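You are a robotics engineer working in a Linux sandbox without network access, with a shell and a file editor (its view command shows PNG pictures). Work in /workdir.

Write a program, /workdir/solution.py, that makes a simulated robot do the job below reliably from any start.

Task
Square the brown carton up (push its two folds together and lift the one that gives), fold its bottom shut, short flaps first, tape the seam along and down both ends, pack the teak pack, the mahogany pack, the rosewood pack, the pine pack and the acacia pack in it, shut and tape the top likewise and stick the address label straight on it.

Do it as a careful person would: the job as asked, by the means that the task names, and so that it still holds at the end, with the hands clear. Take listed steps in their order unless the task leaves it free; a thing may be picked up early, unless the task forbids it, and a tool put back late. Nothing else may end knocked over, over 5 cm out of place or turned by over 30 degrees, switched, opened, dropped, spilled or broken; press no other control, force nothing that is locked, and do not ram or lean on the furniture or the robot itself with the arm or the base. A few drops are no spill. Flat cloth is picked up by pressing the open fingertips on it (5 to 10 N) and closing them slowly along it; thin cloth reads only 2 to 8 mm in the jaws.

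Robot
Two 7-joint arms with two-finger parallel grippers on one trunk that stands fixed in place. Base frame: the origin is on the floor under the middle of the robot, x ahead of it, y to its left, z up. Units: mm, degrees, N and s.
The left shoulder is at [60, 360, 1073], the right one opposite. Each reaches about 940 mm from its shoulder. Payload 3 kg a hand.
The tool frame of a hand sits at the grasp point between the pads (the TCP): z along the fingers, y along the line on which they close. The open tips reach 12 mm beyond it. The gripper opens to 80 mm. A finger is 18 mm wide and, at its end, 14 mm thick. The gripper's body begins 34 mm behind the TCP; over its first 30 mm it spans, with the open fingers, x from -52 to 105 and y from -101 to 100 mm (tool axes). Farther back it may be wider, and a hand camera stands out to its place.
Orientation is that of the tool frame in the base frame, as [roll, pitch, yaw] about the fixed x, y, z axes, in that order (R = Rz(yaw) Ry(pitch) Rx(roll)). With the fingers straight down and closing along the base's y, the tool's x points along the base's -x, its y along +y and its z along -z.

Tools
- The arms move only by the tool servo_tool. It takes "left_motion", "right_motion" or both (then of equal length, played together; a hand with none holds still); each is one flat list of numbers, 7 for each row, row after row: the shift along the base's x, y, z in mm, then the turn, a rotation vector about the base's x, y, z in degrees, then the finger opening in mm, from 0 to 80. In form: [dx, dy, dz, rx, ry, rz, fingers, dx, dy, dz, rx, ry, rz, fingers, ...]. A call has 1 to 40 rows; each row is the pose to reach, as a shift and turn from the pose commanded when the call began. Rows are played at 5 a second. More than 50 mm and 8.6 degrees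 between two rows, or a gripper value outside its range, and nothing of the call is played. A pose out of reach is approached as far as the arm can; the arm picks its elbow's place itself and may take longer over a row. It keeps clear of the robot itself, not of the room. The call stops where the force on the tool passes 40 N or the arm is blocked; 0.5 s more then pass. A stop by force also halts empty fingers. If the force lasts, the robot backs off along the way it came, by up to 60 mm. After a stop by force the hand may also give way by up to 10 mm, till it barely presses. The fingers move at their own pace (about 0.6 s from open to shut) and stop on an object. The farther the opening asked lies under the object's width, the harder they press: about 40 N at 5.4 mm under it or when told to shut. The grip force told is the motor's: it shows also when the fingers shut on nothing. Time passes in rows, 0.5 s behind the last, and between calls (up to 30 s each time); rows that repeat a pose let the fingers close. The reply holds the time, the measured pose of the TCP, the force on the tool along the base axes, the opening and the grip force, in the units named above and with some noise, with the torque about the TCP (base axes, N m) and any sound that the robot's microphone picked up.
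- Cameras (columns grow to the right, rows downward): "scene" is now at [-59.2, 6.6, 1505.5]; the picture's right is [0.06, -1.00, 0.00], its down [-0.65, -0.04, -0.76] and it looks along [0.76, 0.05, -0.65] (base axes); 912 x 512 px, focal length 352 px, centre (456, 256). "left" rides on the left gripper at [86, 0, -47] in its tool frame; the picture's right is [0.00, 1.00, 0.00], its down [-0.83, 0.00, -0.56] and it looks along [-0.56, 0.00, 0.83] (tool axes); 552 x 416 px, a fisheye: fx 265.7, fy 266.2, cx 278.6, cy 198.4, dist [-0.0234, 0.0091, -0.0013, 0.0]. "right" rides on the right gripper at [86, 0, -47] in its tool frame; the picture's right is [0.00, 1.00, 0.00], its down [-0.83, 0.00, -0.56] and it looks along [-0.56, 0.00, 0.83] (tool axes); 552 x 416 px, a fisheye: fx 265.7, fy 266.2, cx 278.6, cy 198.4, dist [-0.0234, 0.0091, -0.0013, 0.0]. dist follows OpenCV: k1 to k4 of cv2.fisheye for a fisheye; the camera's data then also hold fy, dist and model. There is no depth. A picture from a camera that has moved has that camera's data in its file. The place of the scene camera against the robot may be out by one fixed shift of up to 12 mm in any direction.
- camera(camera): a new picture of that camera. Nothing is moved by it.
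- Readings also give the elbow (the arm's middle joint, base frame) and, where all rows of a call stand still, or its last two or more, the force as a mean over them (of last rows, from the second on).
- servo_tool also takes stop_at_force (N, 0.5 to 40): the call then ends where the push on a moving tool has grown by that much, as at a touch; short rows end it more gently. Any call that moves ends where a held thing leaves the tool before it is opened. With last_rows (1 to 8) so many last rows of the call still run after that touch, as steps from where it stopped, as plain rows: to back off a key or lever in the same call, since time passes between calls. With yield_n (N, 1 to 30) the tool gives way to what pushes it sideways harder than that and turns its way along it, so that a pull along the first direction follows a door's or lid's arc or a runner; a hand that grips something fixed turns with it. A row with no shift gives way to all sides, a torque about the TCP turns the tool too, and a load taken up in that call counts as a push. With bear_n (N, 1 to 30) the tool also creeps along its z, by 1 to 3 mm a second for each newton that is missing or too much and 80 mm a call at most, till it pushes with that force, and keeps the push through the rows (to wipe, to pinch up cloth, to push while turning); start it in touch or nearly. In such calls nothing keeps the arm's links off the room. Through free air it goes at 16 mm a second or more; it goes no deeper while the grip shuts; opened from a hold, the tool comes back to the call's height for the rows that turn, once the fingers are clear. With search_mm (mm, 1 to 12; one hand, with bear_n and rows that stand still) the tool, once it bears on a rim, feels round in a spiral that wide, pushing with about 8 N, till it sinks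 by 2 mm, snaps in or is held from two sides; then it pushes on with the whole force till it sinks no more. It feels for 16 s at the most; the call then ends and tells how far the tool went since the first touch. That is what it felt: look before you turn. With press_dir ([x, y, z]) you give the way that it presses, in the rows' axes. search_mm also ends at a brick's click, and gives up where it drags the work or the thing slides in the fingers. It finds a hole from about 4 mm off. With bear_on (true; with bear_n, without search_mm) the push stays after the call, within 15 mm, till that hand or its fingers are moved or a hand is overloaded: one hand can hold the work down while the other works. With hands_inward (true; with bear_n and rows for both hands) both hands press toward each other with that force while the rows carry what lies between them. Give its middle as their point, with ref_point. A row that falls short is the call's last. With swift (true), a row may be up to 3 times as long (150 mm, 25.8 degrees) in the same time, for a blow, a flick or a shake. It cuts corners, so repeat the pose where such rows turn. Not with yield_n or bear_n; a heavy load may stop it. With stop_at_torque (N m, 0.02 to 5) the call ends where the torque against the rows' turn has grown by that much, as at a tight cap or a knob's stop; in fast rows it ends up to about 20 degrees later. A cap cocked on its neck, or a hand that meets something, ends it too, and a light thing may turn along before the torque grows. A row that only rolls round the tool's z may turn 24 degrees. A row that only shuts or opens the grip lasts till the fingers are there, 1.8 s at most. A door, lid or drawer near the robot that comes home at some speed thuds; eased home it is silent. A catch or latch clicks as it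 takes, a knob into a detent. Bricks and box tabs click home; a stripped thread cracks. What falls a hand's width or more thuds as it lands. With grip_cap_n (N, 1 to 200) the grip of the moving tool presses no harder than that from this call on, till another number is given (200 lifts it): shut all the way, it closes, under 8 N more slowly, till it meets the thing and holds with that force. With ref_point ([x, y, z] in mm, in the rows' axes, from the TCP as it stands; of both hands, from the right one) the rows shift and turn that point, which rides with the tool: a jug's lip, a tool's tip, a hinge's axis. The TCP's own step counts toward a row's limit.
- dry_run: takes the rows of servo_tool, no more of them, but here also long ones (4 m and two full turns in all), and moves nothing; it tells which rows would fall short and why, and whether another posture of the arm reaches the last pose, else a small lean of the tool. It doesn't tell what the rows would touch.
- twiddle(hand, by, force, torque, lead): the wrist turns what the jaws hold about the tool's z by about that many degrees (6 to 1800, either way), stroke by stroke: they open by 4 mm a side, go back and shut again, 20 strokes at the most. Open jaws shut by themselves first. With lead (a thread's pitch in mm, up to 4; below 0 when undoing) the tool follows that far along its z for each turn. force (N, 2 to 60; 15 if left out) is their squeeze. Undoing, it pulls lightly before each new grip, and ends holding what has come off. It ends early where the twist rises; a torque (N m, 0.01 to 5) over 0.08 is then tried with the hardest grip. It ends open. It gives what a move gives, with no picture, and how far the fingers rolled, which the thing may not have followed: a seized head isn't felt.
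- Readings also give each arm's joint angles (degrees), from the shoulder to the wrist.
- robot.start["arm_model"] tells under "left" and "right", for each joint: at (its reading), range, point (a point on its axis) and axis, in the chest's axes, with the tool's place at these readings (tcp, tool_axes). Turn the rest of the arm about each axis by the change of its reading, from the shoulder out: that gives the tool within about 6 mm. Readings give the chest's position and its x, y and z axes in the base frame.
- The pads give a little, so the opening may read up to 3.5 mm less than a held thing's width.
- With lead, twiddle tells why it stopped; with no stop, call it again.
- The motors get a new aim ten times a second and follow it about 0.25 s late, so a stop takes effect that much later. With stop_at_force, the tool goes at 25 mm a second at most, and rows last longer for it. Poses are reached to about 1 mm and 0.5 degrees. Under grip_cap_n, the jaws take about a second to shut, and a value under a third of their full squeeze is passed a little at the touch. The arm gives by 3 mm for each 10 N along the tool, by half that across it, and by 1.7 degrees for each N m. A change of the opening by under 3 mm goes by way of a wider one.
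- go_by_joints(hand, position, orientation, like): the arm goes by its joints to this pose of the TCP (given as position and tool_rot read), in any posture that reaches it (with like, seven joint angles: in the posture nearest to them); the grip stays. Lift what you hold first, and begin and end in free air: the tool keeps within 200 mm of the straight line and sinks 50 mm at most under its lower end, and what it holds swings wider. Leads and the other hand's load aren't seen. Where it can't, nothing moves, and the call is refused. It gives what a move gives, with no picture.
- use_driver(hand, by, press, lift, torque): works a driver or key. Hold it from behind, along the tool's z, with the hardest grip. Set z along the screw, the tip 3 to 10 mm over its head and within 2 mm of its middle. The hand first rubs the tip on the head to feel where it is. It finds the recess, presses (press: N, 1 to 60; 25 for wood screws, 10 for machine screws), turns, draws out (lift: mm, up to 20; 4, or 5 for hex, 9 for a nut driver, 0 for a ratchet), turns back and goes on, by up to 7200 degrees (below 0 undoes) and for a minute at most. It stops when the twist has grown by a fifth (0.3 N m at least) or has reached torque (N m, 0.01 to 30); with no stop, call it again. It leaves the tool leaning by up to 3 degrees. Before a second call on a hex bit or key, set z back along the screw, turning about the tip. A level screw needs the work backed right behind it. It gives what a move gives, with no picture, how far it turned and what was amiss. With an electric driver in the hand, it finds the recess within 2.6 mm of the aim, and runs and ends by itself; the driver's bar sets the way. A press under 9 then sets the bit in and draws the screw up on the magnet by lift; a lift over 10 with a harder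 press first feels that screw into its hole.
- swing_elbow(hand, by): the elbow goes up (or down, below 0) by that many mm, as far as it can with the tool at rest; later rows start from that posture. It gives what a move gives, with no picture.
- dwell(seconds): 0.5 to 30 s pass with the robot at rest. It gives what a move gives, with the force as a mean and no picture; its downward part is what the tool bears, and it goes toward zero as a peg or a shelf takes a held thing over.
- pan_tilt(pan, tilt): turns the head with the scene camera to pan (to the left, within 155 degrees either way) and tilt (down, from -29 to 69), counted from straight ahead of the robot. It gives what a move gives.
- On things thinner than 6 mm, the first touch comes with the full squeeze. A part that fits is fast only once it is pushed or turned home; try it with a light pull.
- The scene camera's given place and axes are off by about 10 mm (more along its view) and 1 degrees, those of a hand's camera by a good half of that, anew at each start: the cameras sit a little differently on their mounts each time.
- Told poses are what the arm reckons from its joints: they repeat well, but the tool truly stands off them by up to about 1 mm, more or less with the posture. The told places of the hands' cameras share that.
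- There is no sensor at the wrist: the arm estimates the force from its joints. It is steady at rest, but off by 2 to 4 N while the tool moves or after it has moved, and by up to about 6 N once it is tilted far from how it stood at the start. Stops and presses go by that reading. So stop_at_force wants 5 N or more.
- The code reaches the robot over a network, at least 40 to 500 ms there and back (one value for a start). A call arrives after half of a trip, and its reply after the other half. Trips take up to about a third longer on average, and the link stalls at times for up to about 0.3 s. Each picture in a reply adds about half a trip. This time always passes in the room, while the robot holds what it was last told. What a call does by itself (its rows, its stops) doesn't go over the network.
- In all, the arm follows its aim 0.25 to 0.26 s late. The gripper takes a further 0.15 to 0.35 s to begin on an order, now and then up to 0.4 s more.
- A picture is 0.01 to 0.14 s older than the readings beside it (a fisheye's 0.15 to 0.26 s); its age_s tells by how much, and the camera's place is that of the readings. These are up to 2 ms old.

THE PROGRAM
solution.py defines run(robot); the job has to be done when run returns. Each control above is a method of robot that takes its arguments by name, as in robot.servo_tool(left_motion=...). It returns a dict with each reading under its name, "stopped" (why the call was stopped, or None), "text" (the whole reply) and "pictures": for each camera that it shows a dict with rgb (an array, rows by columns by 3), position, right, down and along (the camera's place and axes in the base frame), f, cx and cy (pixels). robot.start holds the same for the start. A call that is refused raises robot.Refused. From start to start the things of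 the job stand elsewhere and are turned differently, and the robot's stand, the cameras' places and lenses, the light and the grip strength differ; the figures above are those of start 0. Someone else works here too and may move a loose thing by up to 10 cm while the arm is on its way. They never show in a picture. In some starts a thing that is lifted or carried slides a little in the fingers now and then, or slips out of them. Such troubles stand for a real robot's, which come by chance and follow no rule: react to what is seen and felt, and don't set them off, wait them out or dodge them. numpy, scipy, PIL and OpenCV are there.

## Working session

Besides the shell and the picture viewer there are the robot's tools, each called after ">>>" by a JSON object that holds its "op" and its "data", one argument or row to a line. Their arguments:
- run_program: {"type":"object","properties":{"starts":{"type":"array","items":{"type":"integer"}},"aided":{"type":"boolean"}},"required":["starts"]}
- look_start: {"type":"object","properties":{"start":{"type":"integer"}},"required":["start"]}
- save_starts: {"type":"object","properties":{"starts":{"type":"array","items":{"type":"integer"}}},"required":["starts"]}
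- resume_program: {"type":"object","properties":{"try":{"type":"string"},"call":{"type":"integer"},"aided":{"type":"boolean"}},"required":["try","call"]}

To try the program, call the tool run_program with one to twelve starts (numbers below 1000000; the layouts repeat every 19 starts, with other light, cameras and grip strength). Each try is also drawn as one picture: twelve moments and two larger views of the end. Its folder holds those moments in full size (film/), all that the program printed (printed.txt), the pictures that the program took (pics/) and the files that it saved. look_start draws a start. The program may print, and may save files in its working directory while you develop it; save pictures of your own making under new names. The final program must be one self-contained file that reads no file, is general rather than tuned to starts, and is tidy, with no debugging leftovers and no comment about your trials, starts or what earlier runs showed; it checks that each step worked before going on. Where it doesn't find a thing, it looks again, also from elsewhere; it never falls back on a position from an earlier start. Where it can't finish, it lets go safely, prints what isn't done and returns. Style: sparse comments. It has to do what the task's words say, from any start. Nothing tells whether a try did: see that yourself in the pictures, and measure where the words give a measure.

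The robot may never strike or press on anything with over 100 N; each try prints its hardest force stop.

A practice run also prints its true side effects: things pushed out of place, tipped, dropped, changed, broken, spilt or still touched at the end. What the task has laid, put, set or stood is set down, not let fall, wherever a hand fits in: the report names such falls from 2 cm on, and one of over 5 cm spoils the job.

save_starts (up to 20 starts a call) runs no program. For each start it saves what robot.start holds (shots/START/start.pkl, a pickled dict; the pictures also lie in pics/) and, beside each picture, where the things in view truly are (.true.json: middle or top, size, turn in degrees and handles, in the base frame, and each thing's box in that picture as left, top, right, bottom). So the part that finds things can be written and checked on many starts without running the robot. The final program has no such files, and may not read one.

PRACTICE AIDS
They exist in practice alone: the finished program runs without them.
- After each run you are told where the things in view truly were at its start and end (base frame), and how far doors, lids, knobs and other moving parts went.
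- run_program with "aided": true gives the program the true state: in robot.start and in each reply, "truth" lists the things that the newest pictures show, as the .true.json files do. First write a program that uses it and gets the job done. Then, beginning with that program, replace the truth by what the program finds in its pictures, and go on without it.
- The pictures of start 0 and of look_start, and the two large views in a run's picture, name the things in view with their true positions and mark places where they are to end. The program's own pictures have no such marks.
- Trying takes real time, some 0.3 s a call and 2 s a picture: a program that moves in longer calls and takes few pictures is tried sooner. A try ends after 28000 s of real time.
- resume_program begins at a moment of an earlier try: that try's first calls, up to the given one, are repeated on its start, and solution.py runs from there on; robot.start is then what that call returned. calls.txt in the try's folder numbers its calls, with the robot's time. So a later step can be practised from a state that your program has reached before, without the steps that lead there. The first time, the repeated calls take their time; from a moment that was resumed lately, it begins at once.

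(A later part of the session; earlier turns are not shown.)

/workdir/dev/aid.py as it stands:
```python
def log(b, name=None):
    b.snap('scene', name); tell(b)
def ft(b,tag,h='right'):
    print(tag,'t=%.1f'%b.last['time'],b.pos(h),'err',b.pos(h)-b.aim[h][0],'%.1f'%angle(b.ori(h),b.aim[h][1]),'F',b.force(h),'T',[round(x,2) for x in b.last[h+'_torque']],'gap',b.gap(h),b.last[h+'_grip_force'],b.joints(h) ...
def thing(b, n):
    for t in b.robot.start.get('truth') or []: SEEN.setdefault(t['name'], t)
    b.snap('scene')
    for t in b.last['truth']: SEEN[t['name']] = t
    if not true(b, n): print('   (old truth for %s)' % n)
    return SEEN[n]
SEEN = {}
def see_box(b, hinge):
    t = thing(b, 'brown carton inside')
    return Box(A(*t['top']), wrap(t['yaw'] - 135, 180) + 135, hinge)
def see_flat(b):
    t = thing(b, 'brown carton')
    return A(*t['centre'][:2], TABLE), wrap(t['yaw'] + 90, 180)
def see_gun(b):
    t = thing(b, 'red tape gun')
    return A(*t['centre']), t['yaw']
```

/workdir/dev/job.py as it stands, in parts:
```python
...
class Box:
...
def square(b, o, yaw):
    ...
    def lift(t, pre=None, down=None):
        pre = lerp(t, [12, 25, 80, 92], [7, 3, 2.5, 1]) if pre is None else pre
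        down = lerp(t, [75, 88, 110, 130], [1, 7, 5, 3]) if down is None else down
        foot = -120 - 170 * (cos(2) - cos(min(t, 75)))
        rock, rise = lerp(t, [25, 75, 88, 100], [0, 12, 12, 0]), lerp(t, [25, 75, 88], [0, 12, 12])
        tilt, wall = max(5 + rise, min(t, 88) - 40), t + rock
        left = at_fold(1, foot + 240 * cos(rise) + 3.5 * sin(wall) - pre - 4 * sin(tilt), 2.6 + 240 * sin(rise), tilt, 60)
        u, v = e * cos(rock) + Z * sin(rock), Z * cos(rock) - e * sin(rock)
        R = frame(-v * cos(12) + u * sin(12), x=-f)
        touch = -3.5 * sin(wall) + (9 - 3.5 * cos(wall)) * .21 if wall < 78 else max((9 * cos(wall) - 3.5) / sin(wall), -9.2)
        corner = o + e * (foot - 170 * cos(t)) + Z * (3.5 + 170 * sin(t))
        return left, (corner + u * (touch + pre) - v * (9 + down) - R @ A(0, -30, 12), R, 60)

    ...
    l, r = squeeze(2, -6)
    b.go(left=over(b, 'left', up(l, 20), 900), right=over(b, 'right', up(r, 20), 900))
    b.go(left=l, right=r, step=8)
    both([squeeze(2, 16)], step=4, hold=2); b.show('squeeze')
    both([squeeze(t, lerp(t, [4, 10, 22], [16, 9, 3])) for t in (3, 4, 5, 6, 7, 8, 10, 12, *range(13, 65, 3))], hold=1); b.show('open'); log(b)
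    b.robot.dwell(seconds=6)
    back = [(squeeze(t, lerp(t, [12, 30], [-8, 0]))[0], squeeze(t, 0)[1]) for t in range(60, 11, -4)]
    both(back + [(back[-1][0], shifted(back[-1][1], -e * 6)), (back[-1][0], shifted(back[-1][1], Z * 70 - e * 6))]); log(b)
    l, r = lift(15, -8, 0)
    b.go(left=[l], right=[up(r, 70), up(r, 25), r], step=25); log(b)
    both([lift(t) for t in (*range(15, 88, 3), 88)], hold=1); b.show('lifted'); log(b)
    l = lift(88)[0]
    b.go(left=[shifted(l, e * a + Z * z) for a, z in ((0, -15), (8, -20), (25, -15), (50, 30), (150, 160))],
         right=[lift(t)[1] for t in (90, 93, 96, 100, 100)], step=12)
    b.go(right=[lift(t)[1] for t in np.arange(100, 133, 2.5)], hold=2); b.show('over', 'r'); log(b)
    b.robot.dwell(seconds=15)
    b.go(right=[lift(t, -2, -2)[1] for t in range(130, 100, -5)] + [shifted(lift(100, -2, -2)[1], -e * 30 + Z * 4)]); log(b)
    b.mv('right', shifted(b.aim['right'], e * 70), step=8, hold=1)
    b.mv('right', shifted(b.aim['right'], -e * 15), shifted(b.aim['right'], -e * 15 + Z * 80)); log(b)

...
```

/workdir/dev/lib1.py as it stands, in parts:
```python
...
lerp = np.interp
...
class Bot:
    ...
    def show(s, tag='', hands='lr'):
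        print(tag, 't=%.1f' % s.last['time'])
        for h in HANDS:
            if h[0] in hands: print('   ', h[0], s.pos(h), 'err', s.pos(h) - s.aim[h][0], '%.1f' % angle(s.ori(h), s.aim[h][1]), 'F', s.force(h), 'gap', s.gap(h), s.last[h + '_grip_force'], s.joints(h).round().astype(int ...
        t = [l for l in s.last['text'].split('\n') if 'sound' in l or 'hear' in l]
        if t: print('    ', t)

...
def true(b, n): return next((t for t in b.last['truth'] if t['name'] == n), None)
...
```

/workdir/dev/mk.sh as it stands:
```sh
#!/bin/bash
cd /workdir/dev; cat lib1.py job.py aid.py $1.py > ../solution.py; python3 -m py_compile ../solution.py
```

>>> {"op": "run_program", "data": {
  "starts": [6],
  "aided": true
}}

```text
start 6: the program crashed; ended at 120 s after 53 calls; force stops 0; side effects: none; picture: runs/038_start6/film.png
truly, at the start (base frame, mm): brown carton middle [730.0, 15.0, 742.0], turned -90.0 degrees; teak pack middle [581.0, 299.0, 754.0], turned 86.0 degrees; brown carton inside top [685.0, 15.0, 828.0], turned -90.0 degrees; mahogany pack middle [701.0, 301.0, 754.0], turned -25.0 degrees; rosewood pack middle [857.0, 191.0, 754.0], turned 138.0 degrees; pine pack middle [723.0, 445.0, 754.0], turned -167.0 degrees; acacia pack middle [824.0, 328.0, 754.0], turned 15.0 degrees; address label middle [725.0, -515.0, 815.0], turned -90.0 degrees; brown carton back bottom flap middle [636.0, -155.0, 752.0], turned to 0.0 degrees (shut 90.0, open 0.0); brown carton right bottom flap middle [640.0, -190.0, 745.0], turned to -0.0 degrees (shut 90.0, open 0.0); brown carton back wall middle [730.0, -155.0, 752.0], turned to 178.0 degrees (shut 90.0, open 0.0); brown carton front bottom flap middle [636.0, 15.0, 742.0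], turned to 0.0 degrees (shut 90.0, open 0.0); brown carton left bottom flap middle [640.0, 50.0, 749.0], turned to 0.0 degrees (shut 90.0, open 0.0); brown carton back top flap middle [824.0, -155.0, 752.0], turned to 0.0 degrees (shut 90.0, open 0.0); brown carton left wall middle [730.0, 50.0, 749.0], turned to 2.0 degrees (shut 90.0, open 0.0); red tape gun middle [744.0, -363.0, 769.0], turned 5.0 degrees
truly, at the end (base frame, mm): brown carton middle [738.0, -103.0, 742.0], turned -87.0 degrees; teak pack middle [581.0, 299.0, 754.0], turned 86.0 degrees; brown carton inside top [693.0, -106.0, 828.0], turned -87.0 degrees; mahogany pack middle [701.0, 301.0, 754.0], turned -25.0 degrees; rosewood pack middle [857.0, 191.0, 754.0], turned 138.0 degrees; pine pack middle [723.0, 445.0, 754.0], turned -167.0 degrees; acacia pack middle [824.0, 328.0, 754.0], turned 15.0 degrees; address label middle [729.0, -546.0, 815.0], turned -102.0 degrees; brown carton left wall middle [735.0, -66.0, 761.0], turned to 10.5 degrees (shut 90.0, open 0.0); brown carton left bottom flap middle [646.0, -72.0, 761.0], turned to 0.0 degrees (shut 90.0, open 0.0); brown carton left top flap middle [825.0, -61.0, 761.0], turned to 0.0 degrees (shut 90.0, open 0.0); brown carton front bottom flap middle [644.0, -109.0, 742.0], turned to 0.0 degrees (shut 90.0, open 0.0); brown carton front top flap middle [831.0, -97.0, 742.0], turned to 0.1 degrees (shut 90.0, open 0.0); brown carton back bottom flap middle [654.0, -275.0, 777.0], turned to -0.0 degrees (shut 90.0, open 0.0); brown carton right bottom flap middle [660.0, -312.0, 757.0], turned to -0.0 degrees (shut 90.0, open 0.0); brown carton back wall middle [748.0, -270.0, 777.0], turned to 169.5 degrees (shut 90.0, open 0.0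)
truly, parts that move: brown carton back bottom flap turns from 90 (shut) to 0 (open) degrees: 0 at the start, 0 to 0 on the way, -0 at the end; brown carton right bottom flap turns from 90 (shut) to 0 (open) degrees: -0 at the start, -0 to -0 on the way, -0 at the end; brown carton back wall turns from 90 (shut) to 0 (open) degrees: 178 at the start, 114.1 to 178 on the way, 169.5 at the end; brown carton front bottom flap turns from 90 (shut) to 0 (open) degrees: 0 at the start, 0 to 0 on the way, 0 at the end; brown carton left bottom flap turns from 90 (shut) to 0 (open) degrees: 0 at the start, 0 to 0 on the way, 0 at the end; brown carton back top flap turns from 90 (shut) to 0 (open) degrees: 0 at the start, 0 to 0 on the way, -0 at the end; brown carton left wall turns from 90 (shut) to 0 (open) degrees: 2 at the start, 2 to 65.9 on the way, 10.5 at the end; brown carton left top flap turns from 90 (shut) to 0 (open) degrees: 0 at the start, 0 to 0 on the way, 0 at the end
] err [-0.3 -0.6 -0.1] 0.3 F [-0.9 -1.4  0.9] gap 20.0 0.1 [-14  50  34  92  56  50  56] [598.  71.  71.]
    r [ 726.5 -184.1  889.1] err [-0.5  0.1  0.2] 0.1 F [ 2.7  0.  -2.7] gap 20.5 0.0 [-3 43  6 93 70 69 48] [589.  79.  67.]
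    T: C [738.0, -103.0, 742.0] yaw -87.0 tilt 0; in [693.0, -106.0, 828.0] -87.0; left wall 10
down t=81.6
    l [726.7  77.9 872.3] err [-0.3 -0.3 -0.6] 0.2 F [ 0.7 -0.4  0.7] gap 20.0 0.1 [-14  52  33  91  56  49  55] [600.  70.  70.]
    r [ 726.7 -184.5  872.3] err [-0.3 -0.3 -0.6] 0.2 F [ 2.2  1.7 -0.8] gap 20.5 0.1 [-3 45  6 92 70 68 47] [592.  79.  65.]
    T: C [738.0, -103.0, 742.0] yaw -87.0 tilt 0; in [693.0, -106.0, 828.0] -87.0; left wall 10
short t=98.1
    l [710.8  43.9 905.5] err [-0.4 -0.1  0.2] 0.0 F [ 0.  -0.8 -0.8] gap 80.0 0.1 [ 14  42  15  82 -12  57  35] [637.  80.  29.]
    r [ 726.4 -253.1  905.1] err [-0.4  0.2 -0.2] 0.2 F [ 1.5 -0.3 -0.7] gap 79.5 0.0 [11 32 -2 97  2 50  5] [588.  74.   6.]
    T: C [738.0, -103.0, 742.0] yaw -87.0 tilt 0; in [693.0, -106.0, 828.0] -87.0; left wall 10
    T: C [738.0, -103.0, 742.0] yaw -87.0 tilt 0; in [693.0, -106.0, 828.0] -87.0; left wall 10
pinch t=110.4
    l [ 605.7 -110.4  992.8] err [-0.4  0.2 -0.2] 0.1 F [-0.1 -0.5 -0.4] gap 0.0 16.6 [ 17  39  32  79 -22  68 -35] [645.  89. -46.]
    T: C [738.0, -103.0, 742.0] yaw -87.0 tilt 0; in [693.0, -106.0, 828.0] -87.0; left wall 10
  STOP short ['left hand out of reach, approached as far as the arm can: row 4 (row 4: the arm is stretched; short by 7.0 mm and 1.0 degrees)']
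Traceback (most recent call last):
  File "solution.py", line 452, in run
    box=seal(b,see_box(b,BOTTOM_UP),place,gun)
  File "solution.py", line 418, in seal
    fold_long(b, box)
    ~~~~~~~~~^^^^^^^^
  File "solution.py", line 356, in fold_long
    b.go(*[over(b, h, pose(k, 0, -18), box.rim[2] + 135) for h, k in zip(HANDS, (1, -1))]); b.show('long ready')
    ~~~~^^^^^^^^^^^^^^^^^^^^^^^^^^^^^^^^^^^^^^^^^^^^^^^^^^^^^^^^^^^^^^^^^^^^^^^^^^^^^^^^^^
  File "solution.py", line 112, in go
    return self.play({h: r + r[-1:] * hold for h, r in rows.items()}, **options)
           ~~~~~~~~~^^^^^^^^^^^^^^^^^^^^^^^^^^^^^^^^^^^^^^^^^^^^^^^^^^^^^^^^^^^^
  File "solution.py", line 129, in play
    raise Trouble(why)
<run_path>.Trouble: short
```

```bash
cd /workdir; head -30 runs/038_start6/printed.txt | cut -c1-200; cat runs/038_start6/calls.txt | head -40 | cut -c1-150; ls runs/038_start6 runs/038_start6/pics | head -40
```

```text
   (old truth for red tape gun)
[730.  15. 740.] 0.0 (array([ 744., -363.,  769.]), 5.0)
squeeze t=10.5
    l [732.3 143.4 753.8] err [ 2.3 14.3  0.1] 1.1 F [-2.7 25.2  1. ] gap 60.5 0.8 [ 14  53   4  86   1  40 -75] [625.  64. -75.]
    r [ 722.2 -281.9  758.3] err [  0.2 -15.2  -0.2] 0.7 F [ -0.1 -27.4   3.8] gap 30.5 0.1 [ 14  48  -5  95 -13  40 -70] [596.  64. -74.]
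open t=16.5
    l [729.9  53.9 755. ] err [-0.1  1.4 -0.4] 0.2 F [-0.9  4.2 -1.2] gap 60.2 0.1 [  9  58  16  83  12  35 -82] [636.  59. -80.]
    r [ 722.3 -281.1  905.8] err [ 0.3 -1.4  0.4] 0.2 F [ 1.1 -5.8  1.9] gap 30.5 0.1 [ 13  32  -4  98 -12  53 -73] [586.  76. -77.]
    T: C [730.0, -79.0, 744.0] yaw -90.0 tilt 1; in [686.0, -80.0, 831.0] -90.0; left wall 66
    T: C [730.0, 10.0, 742.0] yaw -90.0 tilt 0; in [686.0, 10.0, 828.0] -90.0; left wall 10
    T: C [730.0, 10.0, 742.0] yaw -90.0 tilt 0; in [686.0, 10.0, 828.0] -90.0; left wall 10
lifted t=37.0
    l [733.   23.5 795.6] err [3.  5.7 1.8] 0.9 F [-1.7  8.8  1. ] gap 59.8 0.1 [  -8   63   37   85   28   32 -104] [628.  59. -99.]
    r [ 729.9 -214.6  920.1] err [-0.1 -0.1 -0.1] 0.4 F [ 2.5 -0.5 -0.4] gap 60.5 0.0 [  8  32  -1  97  31  52 -12] [586.  72.  -1.]
    T: C [740.0, -107.0, 766.0] yaw -87.0 tilt 12; in [696.0, -127.0, 851.0] -87.0; left wall 22
over t=46.4
    r [729.7 -97.3 874.7] err [-0.3  0.1 -0.1] 0.4 F [ 1.5 -0.5 -1.6] gap 60.5 0.0 [22 41 -4 89 19 47  8] [616.  70.  15.]
    T: C [738.0, -105.0, 742.0] yaw -86.0 tilt 0; in [693.0, -107.0, 828.0] -86.0; left wall 15
    T: C [738.0, -105.0, 742.0] yaw -86.0 tilt 0; in [693.0, -107.0, 828.0] -86.0; left wall 15
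    T: C [738.0, -105.0, 742.0] yaw -86.0 tilt 0; in [693.0, -107.0, 828.0] -86.0; left wall 15
[ 738. -105.  740.] 4.0
held t=75.8
    l [732.5  18.  880.2] err [ 0.  -0.1 -0.3] 0.2 F [-1.3 -1.3  1. ] gap 20.0 0.0 [-25  67  55  95 104  35 -82] [568.  52. -47.]
    r [ 751.  -243.6  880.4] err [ 0.2  0.  -0.1] 0.2 F [ 3.1  0.3 -2.8] gap 20.5 0.0 [-15  48  11  98  97  76 -57] [570.  77. -36.]
    T: C [738.0, -103.0, 742.0] yaw -87.0 tilt 0; in [693.0, -106.0, 828.0] -87.0; left wall 10
rolled t=79.8
    l [726.7  77.6 888.8] err [-0.3 -0.6 -0.1] 0.3 F [-0.9 -1.4  0.9] gap 20.0 0.1 [-14  50  34  92  56  50  56] [598.  71.  71.]
    r [ 726.5 -184.1  889.1] err [-0.5  0.1  0.2] 0.1 F [ 2.7  0.  -2.7] gap 20.5 0.0 [-3 43  6 93 70 69 48] [589.  79.  67.]
    T: C [738.0, -103.0, 742.0] yaw -87.0 tilt 0; in [693.0, -106.0, 828.0] -87.0; left wall 10
down t=81.6
1 2.8 s servo_tool
2 2.9 s camera
3 3.0 s camera
4 7.1 s servo_tool
5 8.3 s servo_tool
6 10.5 s servo_tool
7 16.5 s servo_tool
8 16.6 s camera
9 23.3 s dwell
10 27.1 s servo_tool
11 27.2 s camera
12 30.8 s servo_tool
13 30.9 s camera
14 37.0 s servo_tool
15 37.1 s camera
16 42.6 s servo_tool
17 46.4 s servo_tool
18 46.5 s camera
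19 62.2 s dwell
20 64.2 s servo_tool
21 64.3 s camera
22 67.0 s servo_tool
23 68.3 s servo_tool
24 68.4 s camera
25 68.6 s camera
26 73.2 s servo_tool
27 74.0 s servo_tool
28 75.8 s servo_tool
29 75.9 s camera
30 79.8 s servo_tool
31 79.9 s camera
32 81.6 s servo_tool
33 82.8 s servo_tool
34 84.3 s servo_tool
35 84.4 s camera
36 85.6 s swing_elbow
37 86.5 s swing_elbow
38 86.6 s camera
39 90.9 s servo_tool
40 98.1 s servo_tool
runs/038_start6:
calls.txt
film
film.png
pics
printed.txt
solution.py

runs/038_start6/pics:
000_left.json
000_left.png
000_right.json
000_right.png
000_scene.json
000_scene.png
002_scene.json
002_scene.png
003_scene.json
003_scene.png
010_scene.json
010_scene.png
014_scene.json
014_scene.png
016_scene.json
016_scene.png
019_scene.json
019_scene.png
023_scene.json
023_scene.png
027_scene.json
027_scene.png
030_scene.json
030_scene.png
031_scene.json
031_scene.png
036_scene.json
036_scene.png
038_scene.json
038_scene.png
042_scene.json
```

View /workdir/runs/038_start6/film.png

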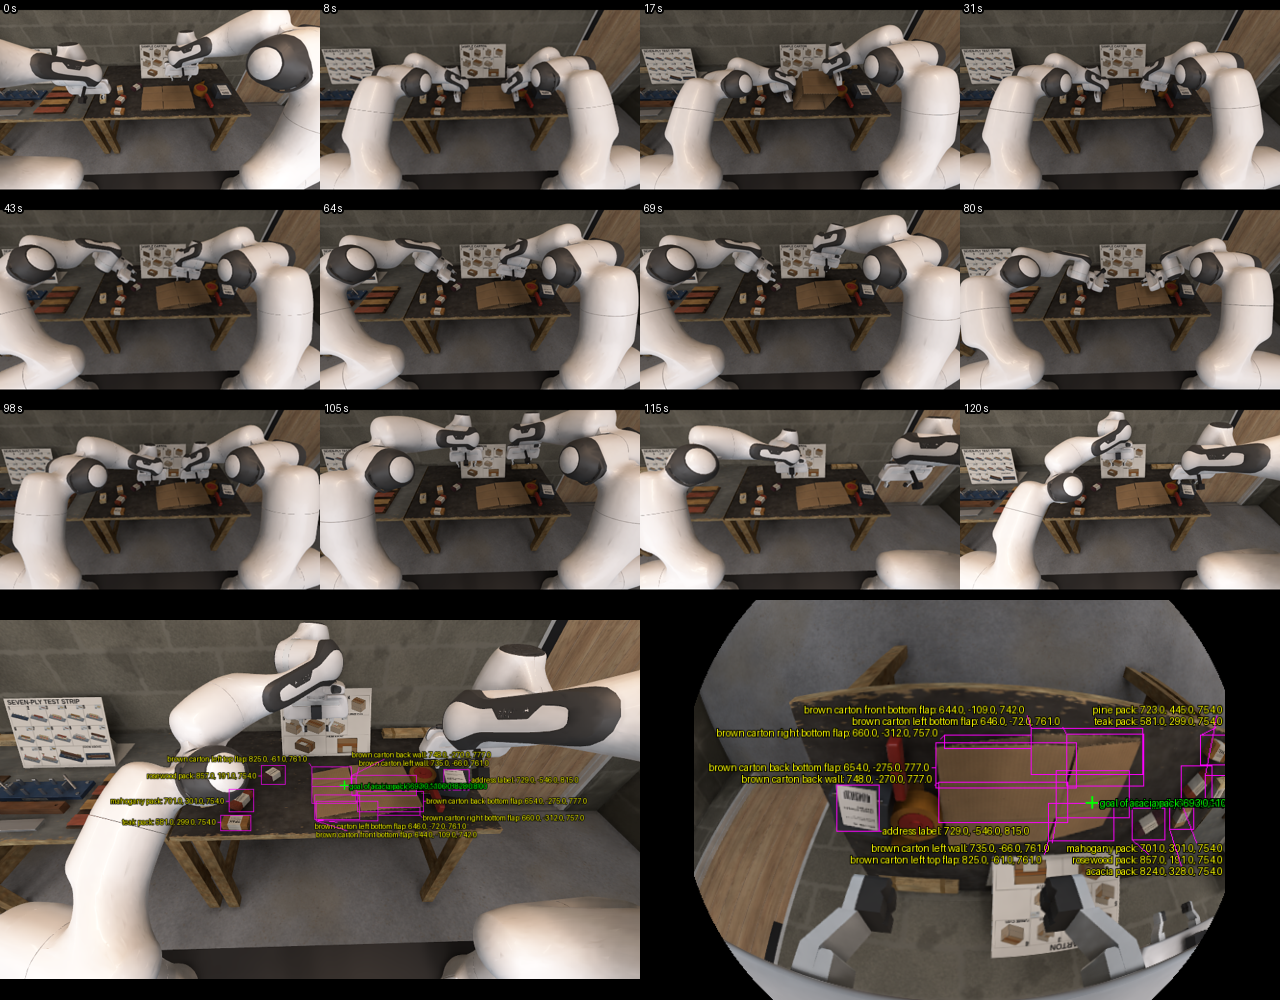

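```bash
cd /workdir/dev; python3 - <<'EOF'
s=open('job.py').read()
s=s.replace("""    l, r = lift(15, -8, 0)
""","""    l, r = lift(6, -8, 0)
""").replace("""(*range(15, 88, 3), 88)""","""(6, *range(6, 88, 3), 88)""").replace("lerp(t, [12, 25, 80, 92], [7, 3, 2.5, 1])","lerp(t, [6, 12, 25, 80, 92], [4, 6, 3, 2.5, 1])")
s=s.replace("""hold=1); b.show('lifted'); log(b)
""","""hold=1); b.show('lifted'); log(b); assert true(b,'brown carton left wall')['now']>60
""")
open('job.py','w').write(s)
EOF
./mk.sh f1
```

```text
(no output)
```

>>> {"op": "run_program", "data": {
  "starts": [6],
  "aided": true
}}

```text
start 6: the program crashed; ended at 230 s after 107 calls; force stops 1, the hardest at 44 N; side effects: sample carton right is still touched; sample carton front bottom is still touched; picture: runs/039_start6/film.png
truly, at the start (base frame, mm): brown carton middle [730.0, 15.0, 742.0], turned -90.0 degrees; teak pack middle [581.0, 299.0, 754.0], turned 86.0 degrees; brown carton inside top [685.0, 15.0, 828.0], turned -90.0 degrees; mahogany pack middle [701.0, 301.0, 754.0], turned -25.0 degrees; rosewood pack middle [857.0, 191.0, 754.0], turned 138.0 degrees; pine pack middle [723.0, 445.0, 754.0], turned -167.0 degrees; acacia pack middle [824.0, 328.0, 754.0], turned 15.0 degrees; address label middle [725.0, -515.0, 815.0], turned -90.0 degrees; brown carton back bottom flap middle [636.0, -155.0, 752.0], turned to 0.0 degrees (shut 90.0, open 0.0); brown carton right bottom flap middle [640.0, -190.0, 745.0], turned to -0.0 degrees (shut 90.0, open 0.0); brown carton back wall middle [730.0, -155.0, 752.0], turned to 178.0 degrees (shut 90.0, open 0.0); brown carton front bottom flap middle [636.0, 15.0, 742.0], turned to 0.0 degrees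 (shut 90.0, open 0.0); brown carton left bottom flap middle [640.0, 50.0, 749.0], turned to 0.0 degrees (shut 90.0, open 0.0); brown carton back top flap middle [824.0, -155.0, 752.0], turned to 0.0 degrees (shut 90.0, open 0.0); brown carton left wall middle [730.0, 50.0, 749.0], turned to 2.0 degrees (shut 90.0, open 0.0); red tape gun middle [744.0, -363.0, 769.0], turned 5.0 degrees
truly, at the end (base frame, mm): brown carton middle [694.0, 17.0, 872.0], turned -151.0 degrees; teak pack middle [581.0, 299.0, 754.0], turned 86.0 degrees; brown carton inside top [736.0, -57.0, 919.0], turned -151.0 degrees; mahogany pack middle [701.0, 301.0, 754.0], turned -25.0 degrees; rosewood pack middle [857.0, 191.0, 754.0], turned 138.0 degrees; pine pack middle [723.0, 445.0, 754.0], turned -167.0 degrees; acacia pack middle [824.0, 328.0, 754.0], turned 15.0 degrees; address label middle [725.0, -515.0, 815.0], turned -90.0 degrees; brown carton right wall middle [633.0, -117.0, 874.0], turned to 91.8 degrees (shut 90.0, open 0.0); brown carton front bottom flap middle [714.0, -19.0, 925.0], turned to 88.4 degrees (shut 90.0, open 0.0); brown carton right bottom flap middle [669.0, -93.0, 921.0], turned to 90.4 degrees (shut 90.0, open 0.0); brown carton left bottom flap middle [807.0, -19.0, 920.0], turned to 91.0 degrees (shut 90.0, open 0.0); brown carton left wall middle [845.0, 3.0, 874.0], turned to 91.8 degrees (shut 90.0, open 0.0); brown carton back bottom flap middle [766.0, -100.0, 952.0], turned to 53.3 degrees (shut 90.0, open 0.0); brown carton right top flap middle [633.0, -119.0, 785.0], turned to -1.3 degrees (shut 90.0, open 0.0); brown carton front top flap middle [701.0, 4.0, 781.0], turned to 17.6 degrees (shut 90.0, open 0.0)
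truly, parts that move: brown carton back bottom flap turns from 90 (shut) to 0 (open) degrees: 0 at the start, 0 to 90.3 on the way, 53.3 at the end; brown carton right bottom flap turns from 90 (shut) to 0 (open) degrees: -0 at the start, -0 to 152.9 on the way, 90.4 at the end; brown carton back wall turns from 90 (shut) to 0 (open) degrees: 178 at the start, 45.5 to 178 on the way, 88.3 at the end; brown carton front bottom flap turns from 90 (shut) to 0 (open) degrees: 0 at the start, -0.3 to 90.4 on the way, 88.4 at the end; brown carton left bottom flap turns from 90 (shut) to 0 (open) degrees: 0 at the start, 0 to 154.5 on the way, 91 at the end; brown carton back top flap turns from 90 (shut) to 0 (open) degrees: 0 at the start, 0 to 1.7 on the way, 0.4 at the end; brown carton left wall turns from 90 (shut) to 0 (open) degrees: 2 at the start, 2 to 134.5 on the way, 91.8 at the end; brown carton left top flap turns from 90 (shut) to 0 (open) degrees: 0 at the start, 0 to 0 on the way, -0 at the end
4   1  -7 146 104  81  -6] []
away t=187.1 [ 448.3  -47.4 1159.4] err [-0.5 -0.4 -0.4] 0.1 F [ 3.5  1.5 -6.3] T [0.04, 0.33, 0.56] gap 22.0 21.1 [ 24 -16  -6 146 101  75  18] []
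rest t=198.3 [ 708.8 -382.9  780.8] err [ 1.2  0.3 10.8] 0.5 F [-4.2 -1.6 18.1] T [0.13, 0.07, 0.21] gap 22.0 21.1 [ 15  44 -18 102  20  37 -19] []
    T: C [665.0, -56.0, 876.0] yaw -180.0 tilt 90; back B 53; front B 53; in [665.0, -142.0, 921.0] -180.0; left B 91; left wall 88; right B 90
spin t=209.3
    l [666.4 -44.1 913.5] err [ 1.4  2.6 -1.4] 0.5 F [-1.1  7.3 -0.6] gap 69.5 0.1 [ 22  40  13  85  -2  51 -57] [628.  75. -59.]
    r [ 665.8 -240.7  915. ] err [ 0.8 -3.4  0.1] 0.3 F [ 1.5 -7.4 -0.6] gap 70.0 0.0 [ 16  22  -7 113  15  45 -91] [527.  68. -84.]
    T: C [607.0, 3.0, 876.0] yaw -128.0 tilt 90; back B 53; front B 53; in [675.0, -50.0, 921.0] -128.0; left B 91; left wall 88; right B 90
spin t=219.0
    l [765.8  54.1 937.3] err [10.5  2.1 22.4] 3.5 F [ 8.8  6.4 30.4] gap 71.2 3.9 [  12   50   16   65   -4   65 -104] [ 680.   89. -107.]
    r [ 594.3 -151.7  915.2] err [-0.4  0.3  0.3] 0.3 F [ 2.  -1.5 -0.6] gap 70.0 0.0 [ 28  14  -7 127  11  32 -40] [462.  56. -34.]
    T: C [631.0, -51.0, 873.0] yaw -79.0 tilt 89; back B 53; front B 53; front T 15; in [715.0, -34.0, 920.0] -79.0; left B 90; left wall 91; right B 90
  STOP stopped in row 4 (right hand): the force on the tool passed its limit at 44 N (the readings are from after the stop); the commanded pose is now the measured one []
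Traceback (most recent call last):
  File "solution.py", line 452, in run
    box=seal(b,see_box(b,BOTTOM_UP),place,gun)
  File "solution.py", line 420, in seal
    box = spin(b, see_box(b, box.hinge), place, 180)
  File "solution.py", line 320, in spin
    b.go(*hands(4), step=6, hold=1); b.show('spin')
    ~~~~^^^^^^^^^^^^^^^^^^^^^^^^^^^
  File "solution.py", line 112, in go
    return self.play({h: r + r[-1:] * hold for h, r in rows.items()}, **options)
           ~~~~~~~~~^^^^^^^^^^^^^^^^^^^^^^^^^^^^^^^^^^^^^^^^^^^^^^^^^^^^^^^^^^^^
  File "solution.py", line 129, in play
    raise Trouble(why)
<run_path>.Trouble: stopped in row 4 (right hand): the force on the tool passed its limit at 44 N (the readings are from after the stop); the commanded pose is now the measured one
```

```bash
cd /workdir; cat runs/039_start6/printed.txt | cut -c1-210 | sed -n 3,95p
```

```text
squeeze t=10.5
    l [732.3 143.4 753.8] err [ 2.3 14.3  0.1] 1.1 F [-2.7 25.2  1. ] gap 60.5 0.8 [ 14  53   4  86   1  40 -75] [625.  64. -75.]
    r [ 722.2 -281.9  758.3] err [  0.2 -15.2  -0.2] 0.7 F [ -0.1 -27.4   3.8] gap 30.5 0.1 [ 14  48  -5  95 -13  40 -70] [596.  64. -74.]
open t=16.5
    l [729.9  53.9 755. ] err [-0.1  1.4 -0.4] 0.2 F [-0.9  4.2 -1.2] gap 60.2 0.1 [  9  58  16  83  12  35 -82] [636.  59. -80.]
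    r [ 722.3 -281.1  905.8] err [ 0.3 -1.4  0.4] 0.2 F [ 1.1 -5.8  1.9] gap 30.5 0.1 [ 13  32  -4  98 -12  53 -73] [586.  76. -77.]
    T: C [730.0, -79.0, 744.0] yaw -90.0 tilt 1; in [686.0, -80.0, 831.0] -90.0; left wall 66
    T: C [730.0, 10.0, 742.0] yaw -90.0 tilt 0; in [686.0, 10.0, 828.0] -90.0; left wall 10
    T: C [730.0, 11.0, 742.0] yaw -90.0 tilt 0; in [686.0, 10.0, 828.0] -90.0; left wall 8
lifted t=37.8
    l [729.9  17.9 793.7] err [-0.1  0.1 -0.1] 0.4 F [-2.1  0.2 -3.2] gap 60.0 0.1 [  -7   63   37   84   27   32 -104] [629.  59. -99.]
    r [ 730.3 -215.1  926.7] err [ 0.3 -0.6  6.5] 0.5 F [ 3.2 -2.8 10. ] gap 62.8 4.7 [  8  32  -1  97  32  52 -12] [586.  73.  -1.]
    T: C [731.0, -114.0, 767.0] yaw -90.0 tilt 12; in [686.0, -132.0, 851.0] -90.0; left wall 100
over t=47.2
    r [729.5 -97.4 874.2] err [-0.5 -0.  -0.6] 0.3 F [ 2.6 -1.5  2. ] gap 60.5 0.5 [22 41 -4 89 19 47  8] [616.  70.  15.]
    T: C [731.0, -110.0, 742.0] yaw -90.0 tilt 0; in [686.0, -110.0, 828.0] -90.0
    T: C [731.0, -109.0, 742.0] yaw -90.0 tilt 0; in [686.0, -109.0, 828.0] -90.0; left wall 94
    T: C [731.0, -106.0, 742.0] yaw -90.0 tilt 0; in [686.0, -106.0, 828.0] -90.0; left wall 94
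[ 731. -106.  740.] 0.0
held t=76.3
    l [735.9  23.3 880.3] err [ 1.8  6.1 -0.2] 0.5 F [-1.6  9.8  2.7] gap 19.5 0.1 [-24  66  53  94  98  36 -75] [573.  55. -43.]
    r [ 734.3 -251.9  880.8] err [ 0.2 -6.7  0.3] 0.4 F [ 2.8 -9.  -0.8] gap 20.8 1.1 [-14  45   9 104 102  76 -61] [544.  75. -40.]
    T: C [732.0, -112.0, 742.0] yaw -91.0 tilt 0; in [687.0, -112.0, 828.0] -91.0; left wall 89
rolled t=80.3
    l [729.   84.5 888.3] err [ 2.   6.3 -0.6] 0.0 F [-0.2  8.4 -0.8] gap 20.0 0.5 [-14  50  32  92  57  51  56] [599.  71.  71.]
    r [ 727.7 -191.1  888.2] err [ 0.7 -6.9 -0.7] 0.4 F [ 2.9 -9.2 -3.8] gap 20.5 0.0 [-3 43  5 93 70 69 48] [589.  79.  67.]
    T: C [589.0, -53.0, 888.0] yaw -90.0 tilt 88; in [674.0, -53.0, 935.0] -90.0; left wall 90
down t=82.0
    l [729.1  84.5 873.1] err [2.1 6.3 0.2] 0.2 F [0.5 9.2 1.2] gap 20.0 0.1 [-14  52  32  91  57  50  55] [601.  71.  70.]
    r [ 728.3 -190.7  873.3] err [ 1.3 -6.5  0.4] 0.4 F [ 2.9 -8.8  0. ] gap 20.5 0.3 [-3 45  5 92 70 69 47] [592.  79.  66.]
    T: C [589.0, -53.0, 876.0] yaw -90.0 tilt 90; in [676.0, -53.0, 921.0] -90.0; left wall 90
short t=98.5
    l [701.   91.5 905.6] err [-1.  -4.3  0.3] 0.2 F [-0.3 -6.6  0.4] gap 80.0 0.1 [ 11  37  14  91 -10  53  28] [608.  77.  23.]
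    r [ 701.5 -197.3  905. ] err [-0.5  4.5 -0.3] 0.5 F [ 0.9  7.9 -0.8] gap 80.0 1.2 [ 15  30   0 101   1  48  13] [575.  73.  14.]
    T: C [588.0, -53.0, 876.0] yaw -90.0 tilt 90; in [675.0, -53.0, 921.0] -90.0; left B 154; left wall 90
    T: C [589.0, -53.0, 876.0] yaw -90.0 tilt 90; in [676.0, -53.0, 921.0] -90.0; left B 91; left wall 90; right B 90
pinch t=111.0
    l [588.9 -53.2 993.2] err [-0.1 -0.2  0.2] 0.2 F [ 0.1  0.4 -0.5] gap 3.2 20.6 [ 11  29  32  94 -17  61 -42] [597.  84. -52.]
    T: C [675.0, 39.0, 876.0] yaw -180.0 tilt 90; front T 1; in [675.0, -47.0, 921.0] -180.0; left B 91; left wall 90; right B 90
long ready t=122.4
    l [675.2  73.3 994.3] err [ 0.2 -0.2 -0.6] 0.3 F [-0.5  0.4 -0.2] gap 59.5 0.0 [-17  29  42 104  14  44 -80] [563.  70. -81.]
    r [ 675.3 -167.7  995.1] err [ 0.3 -0.2  0.2] 0.2 F [ 3.1  1.2 -1.3] gap 59.5 0.0 [  20   20  -10  107   41   56 -104] [544.  74. -89.]
long 45 t=125.4
    l [676.1  10.6 980.8] err [1.1 3.4 0.7] 0.2 F [ 0.1  9.  -0.4] gap 59.5 0.0 [ -9  34  40  99  10  41 -73] [582.  67. -76.]
    r [ 675.9 -104.6  981.2] err [ 0.9 -3.4  1.1] 0.1 F [ 3.2 -8.3 -0.4] gap 59.5 0.1 [  25   23  -10  104   42   52 -100] [554.  70. -84.]
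    T: C [676.0, 40.0, 876.0] yaw -180.0 tilt 90; back B 44; front B 43; front T 1; in [676.0, -47.0, 921.0] -180.0; left B 91; left wall 89; right B 90
long 90 t=129.2
    l [676.4 -10.4 943.6] err [1.4 1.6 4.5] 0.2 F [-0.8  4.7  8.7] gap 59.5 0.1 [ -5  39  38  98   8  37 -72] [587.  64. -76.]
    r [675.8 -83.7 943.7] err [ 0.8 -1.7  4.6] 0.0 F [ 2.1 -4.6  7.5] gap 59.5 0.0 [  26   27   -8  104   45   48 -101] [555.  65. -84.]
    T: C [676.0, 39.0, 876.0] yaw -180.0 tilt 90; back B 90; front B 90; front T 1; in [676.0, -47.0, 921.0] -180.0; left B 91; left wall 89; right B 90
    T: C [676.0, 40.0, 876.0] yaw -180.0 tilt 90; back B 48; back T 1; front B 48; in [676.0, -47.0, 921.0] -180.0; left B 91; left wall 90; right B 90
   (old truth for red tape gun)
gun t=143.2
    l [581.  -48.  944.3] err [-0.5 -1.   8. ] 0.6 F [ 1.1 -1.8 12.8] gap 78.0 0.0 [ 34  21   5 116 -61  26  90] [494.  40.  64.]
    r [ 709.  -384.1  778.7] err [ 1.4 -0.9  9.7] 2.0 F [-3.4 -1.6 18.7] gap 22.2 20.8 [ 14  44 -16 103  17  35 -16] [566.  58.  -5.]
    T: C [675.0, 40.0, 876.0] yaw -180.0 tilt 90; back B 90; front B 90; in [676.0, -47.0, 921.0] -180.0; right B 90
start t=151.7 [ 761.9  -47.2 1132.2] err [-0.5 -0.2 -0.1] 0.1 F [ 2.7  1.4 -7.6] T [0.06, 0.29, 0.39] gap 22.0 20.9 [ 18  37 -12  81 100  86  53] []
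    T: C [676.0, 40.0, 876.0] yaw -180.0 tilt 90; back B 90; front B 90; in [676.0, -47.0, 921.0] -180.0; left B 91; right B 90
touch t=154.1 [ 761.8  -47.  1119.7] err [-0.6  0.  -0.1] 0.2 F [ 2.8  1.5 -5.3] T [-0.04, 0.2, 0.29] gap 22.0 21.6 [ 18  38 -12  81 100  86  51] []
half t=157.5 [ 661.9  -46.9 1119.9] err [-0.5  0.1  0.1] 0.2 F [ 4.9  1.4 -6.5] T [0.07, 0.25, 0.49] gap 22.0 20.9 [ 20  21 -10 107  99  84  42] []
    T: C [676.0, 40.0, 876.0] yaw -180.0 tilt 90; back B 90; front B 90; in [676.0, -47.0, 921.0] -180.0; left B 91; right B 90
side t=164.5
    l [686.   11.7 936.5] err [ 0.  -0.1  0.2] 0.1 F [-1.5 -1.5  0.6] gap 60.0 0.6 [ -1  36  29  99  35  38 -95] [578.  62. -86.]
    r [ 662.5  -46.9 1119.3] err [ 0.1  0.1 -0.5] 0.6 F [ 4.9  2.2 -7.5] gap 22.0 20.6 [ 20  21 -10 107  99  83  42] [533.  79.  62.]
    T: C [668.0, -50.0, 876.0] yaw 179.0 tilt 90; back B 53; front B 53; front T -1; in [666.0, -137.0, 921.0] 179.0; left B 91; left wall 88; right B 90
edge t=168.0 [ 559.2  -47.  1119.2] err [ 0.  -0.  -0.6] 0.4 F [ 5.1  2.4 -6.8] T [0.2, 0.17, 0.6] gap 22.0 21.5 [ 21   5  -8 128 100  81  37] []
round t=171.7 [358.8 -47.3 946.9] err [ 0.1 -0.3 -0.1] 0.3 F [ 4.   2.  -4.6] T [-0.05, 0.32, 0.49] gap 22.0 20.3 [ 24   5  -3 159 110  84 -77] []
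wall t=173.3 [363.7 -47.6 947.2] err [-0.  -0.6  0.2] 0.2 F [ 3.3  1.  -6.2] T [0.22, 0.34, 0.41] gap 22.0 21.0 [ 23   6  -3 158 110  85 -77] []
down t=176.6 [363.5 -47.1 904.6] err [-0.2 -0.1 -0.4] 0.2 F [ 4.3  1.  -4.8] T [-0.12, 0.31, 0.51] gap 22.0 21.0 [ 27  15  -6 155 110  88 -82] []
    T: C [665.0, -55.0, 876.0] yaw 180.0 tilt 90; back B 53; front B 53; front T -1; in [665.0, -142.0, 921.0] 180.0; left B 91; left wall 88; right B 90
cut -60 t=179.7 [406.2 -47.5 996.9] err [-0.  -0.5  0.5] 0.4 F [ 2.9  2.1 -7. ] T [0.06, 0.23, 0.4] gap 22.0 21.1 [ 25   1  -6 154 108  82 -36] []
cut -50 t=181.3 [ 429.   -47.6 1018.9] err [ 0.2 -0.6  0.3] 0.2 F [ 2.4  1.1 -7.8] T [0.2, 0.34, 0.34] gap 22.0 20.9 [ 25   0  -7 150 106  81 -22] []
cut -46 t=182.5 [ 438.7  -47.4 1025.9] err [-0.2 -0.4 -0.5] 0.1 F [ 2.4  2.7 -6.5] T [0.08, 0.19, 0.41] gap 22.0 21.1 [ 24   0  -7 149 105  81 -16] []
cut -42 t=183.7 [ 449.7  -47.3 1033.3] err [ 0.2 -0.3 -0.1] 0.1 F [ 1.   1.3 -5.8] T [0.06, 0.28, 0.26] gap 22.0 20.9 [ 24   0  -7 147 104  81 -11] []
cut -38 t=184.9 [ 458.8  -47.4 1039.4] err [-0.4 -0.4 -0.3] 0.4 F [ 2.2  1.3 -7.6] T [0.16, 0.38, 0.26] gap 22.0 21.2 [ 24   1  -7 146 104  81  -6] []
away t=187.1 [ 448.3  -47.4 1159.4] err [-0.5 -0.4 -0.4] 0.1 F [ 3.5  1.5 -6.3] T [0.04, 0.33, 0.56] gap 22.0 21.1 [ 24 -16  -6 146 101  75  18] []
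rest t=198.3 [ 708.8 -382.9  780.8] err [ 1.2  0.3 10.8] 0.5 F [-4.2 -1.6 18.1] T [0.13, 0.07, 0.21] gap 22.0 21.1 [ 15  44 -18 102  20  37 -19] []
    T: C [665.0, -56.0, 876.0] yaw -180.0 tilt 90; back B 53; front B 53; in [665.0, -142.0, 921.0] -180.0; left B 91; left wall 88; right B 90
spin t=209.3
    l [666.4 -44.1 913.5] err [ 1.4  2.6 -1.4] 0.5 F [-1.1  7.3 -0.6] gap 69.5 0.1 [ 22  40  13  85  -2  51 -57] [628.  75. -59.]
    r [ 665.8 -240.7  915. ] err [ 0.8 -3.4  0.1] 0.3 F [ 1.5 -7.4 -0.6] gap 70.0 0.0 [ 16  22  -7 113  15  45 -91] [527.  68. -84.]
    T: C [607.0, 3.0, 876.0] yaw -128.0 tilt 90; back B 53; front B 53; in [675.0, -50.0, 921.0] -128.0; left B 91; left wall 88; right B 90
spin t=219.0
    l [765.8  54.1 937.3] err [10.5  2.1 22.4] 3.5 F [ 8.8  6.4 30.4] gap 71.2 3.9 [  12   50   16   65   -4   65 -104] [ 680.   89. -107.]
    r [ 594.3 -151.7  915.2] err [-0.4  0.3  0.3] 0.3 F [ 2.  -1.5 -0.6] gap 70.0 0.0 [ 28  14  -7 127  11  32 -40] [462.  56. -34.]
    T: C [631.0, -51.0, 873.0] yaw -79.0 tilt 89; back B 53; front B 53; front T 15; in [715.0, -34.0, 920.0] -79.0; left B 90; left wall 91; right B 90
  STOP stopped in row 4 (right hand): the force on the tool passed its limit at 44 N (the readings are from after the stop); the commanded pose is now the measured one []
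Traceback (most recent call last):
  File "solution.py", line 452, in run
```

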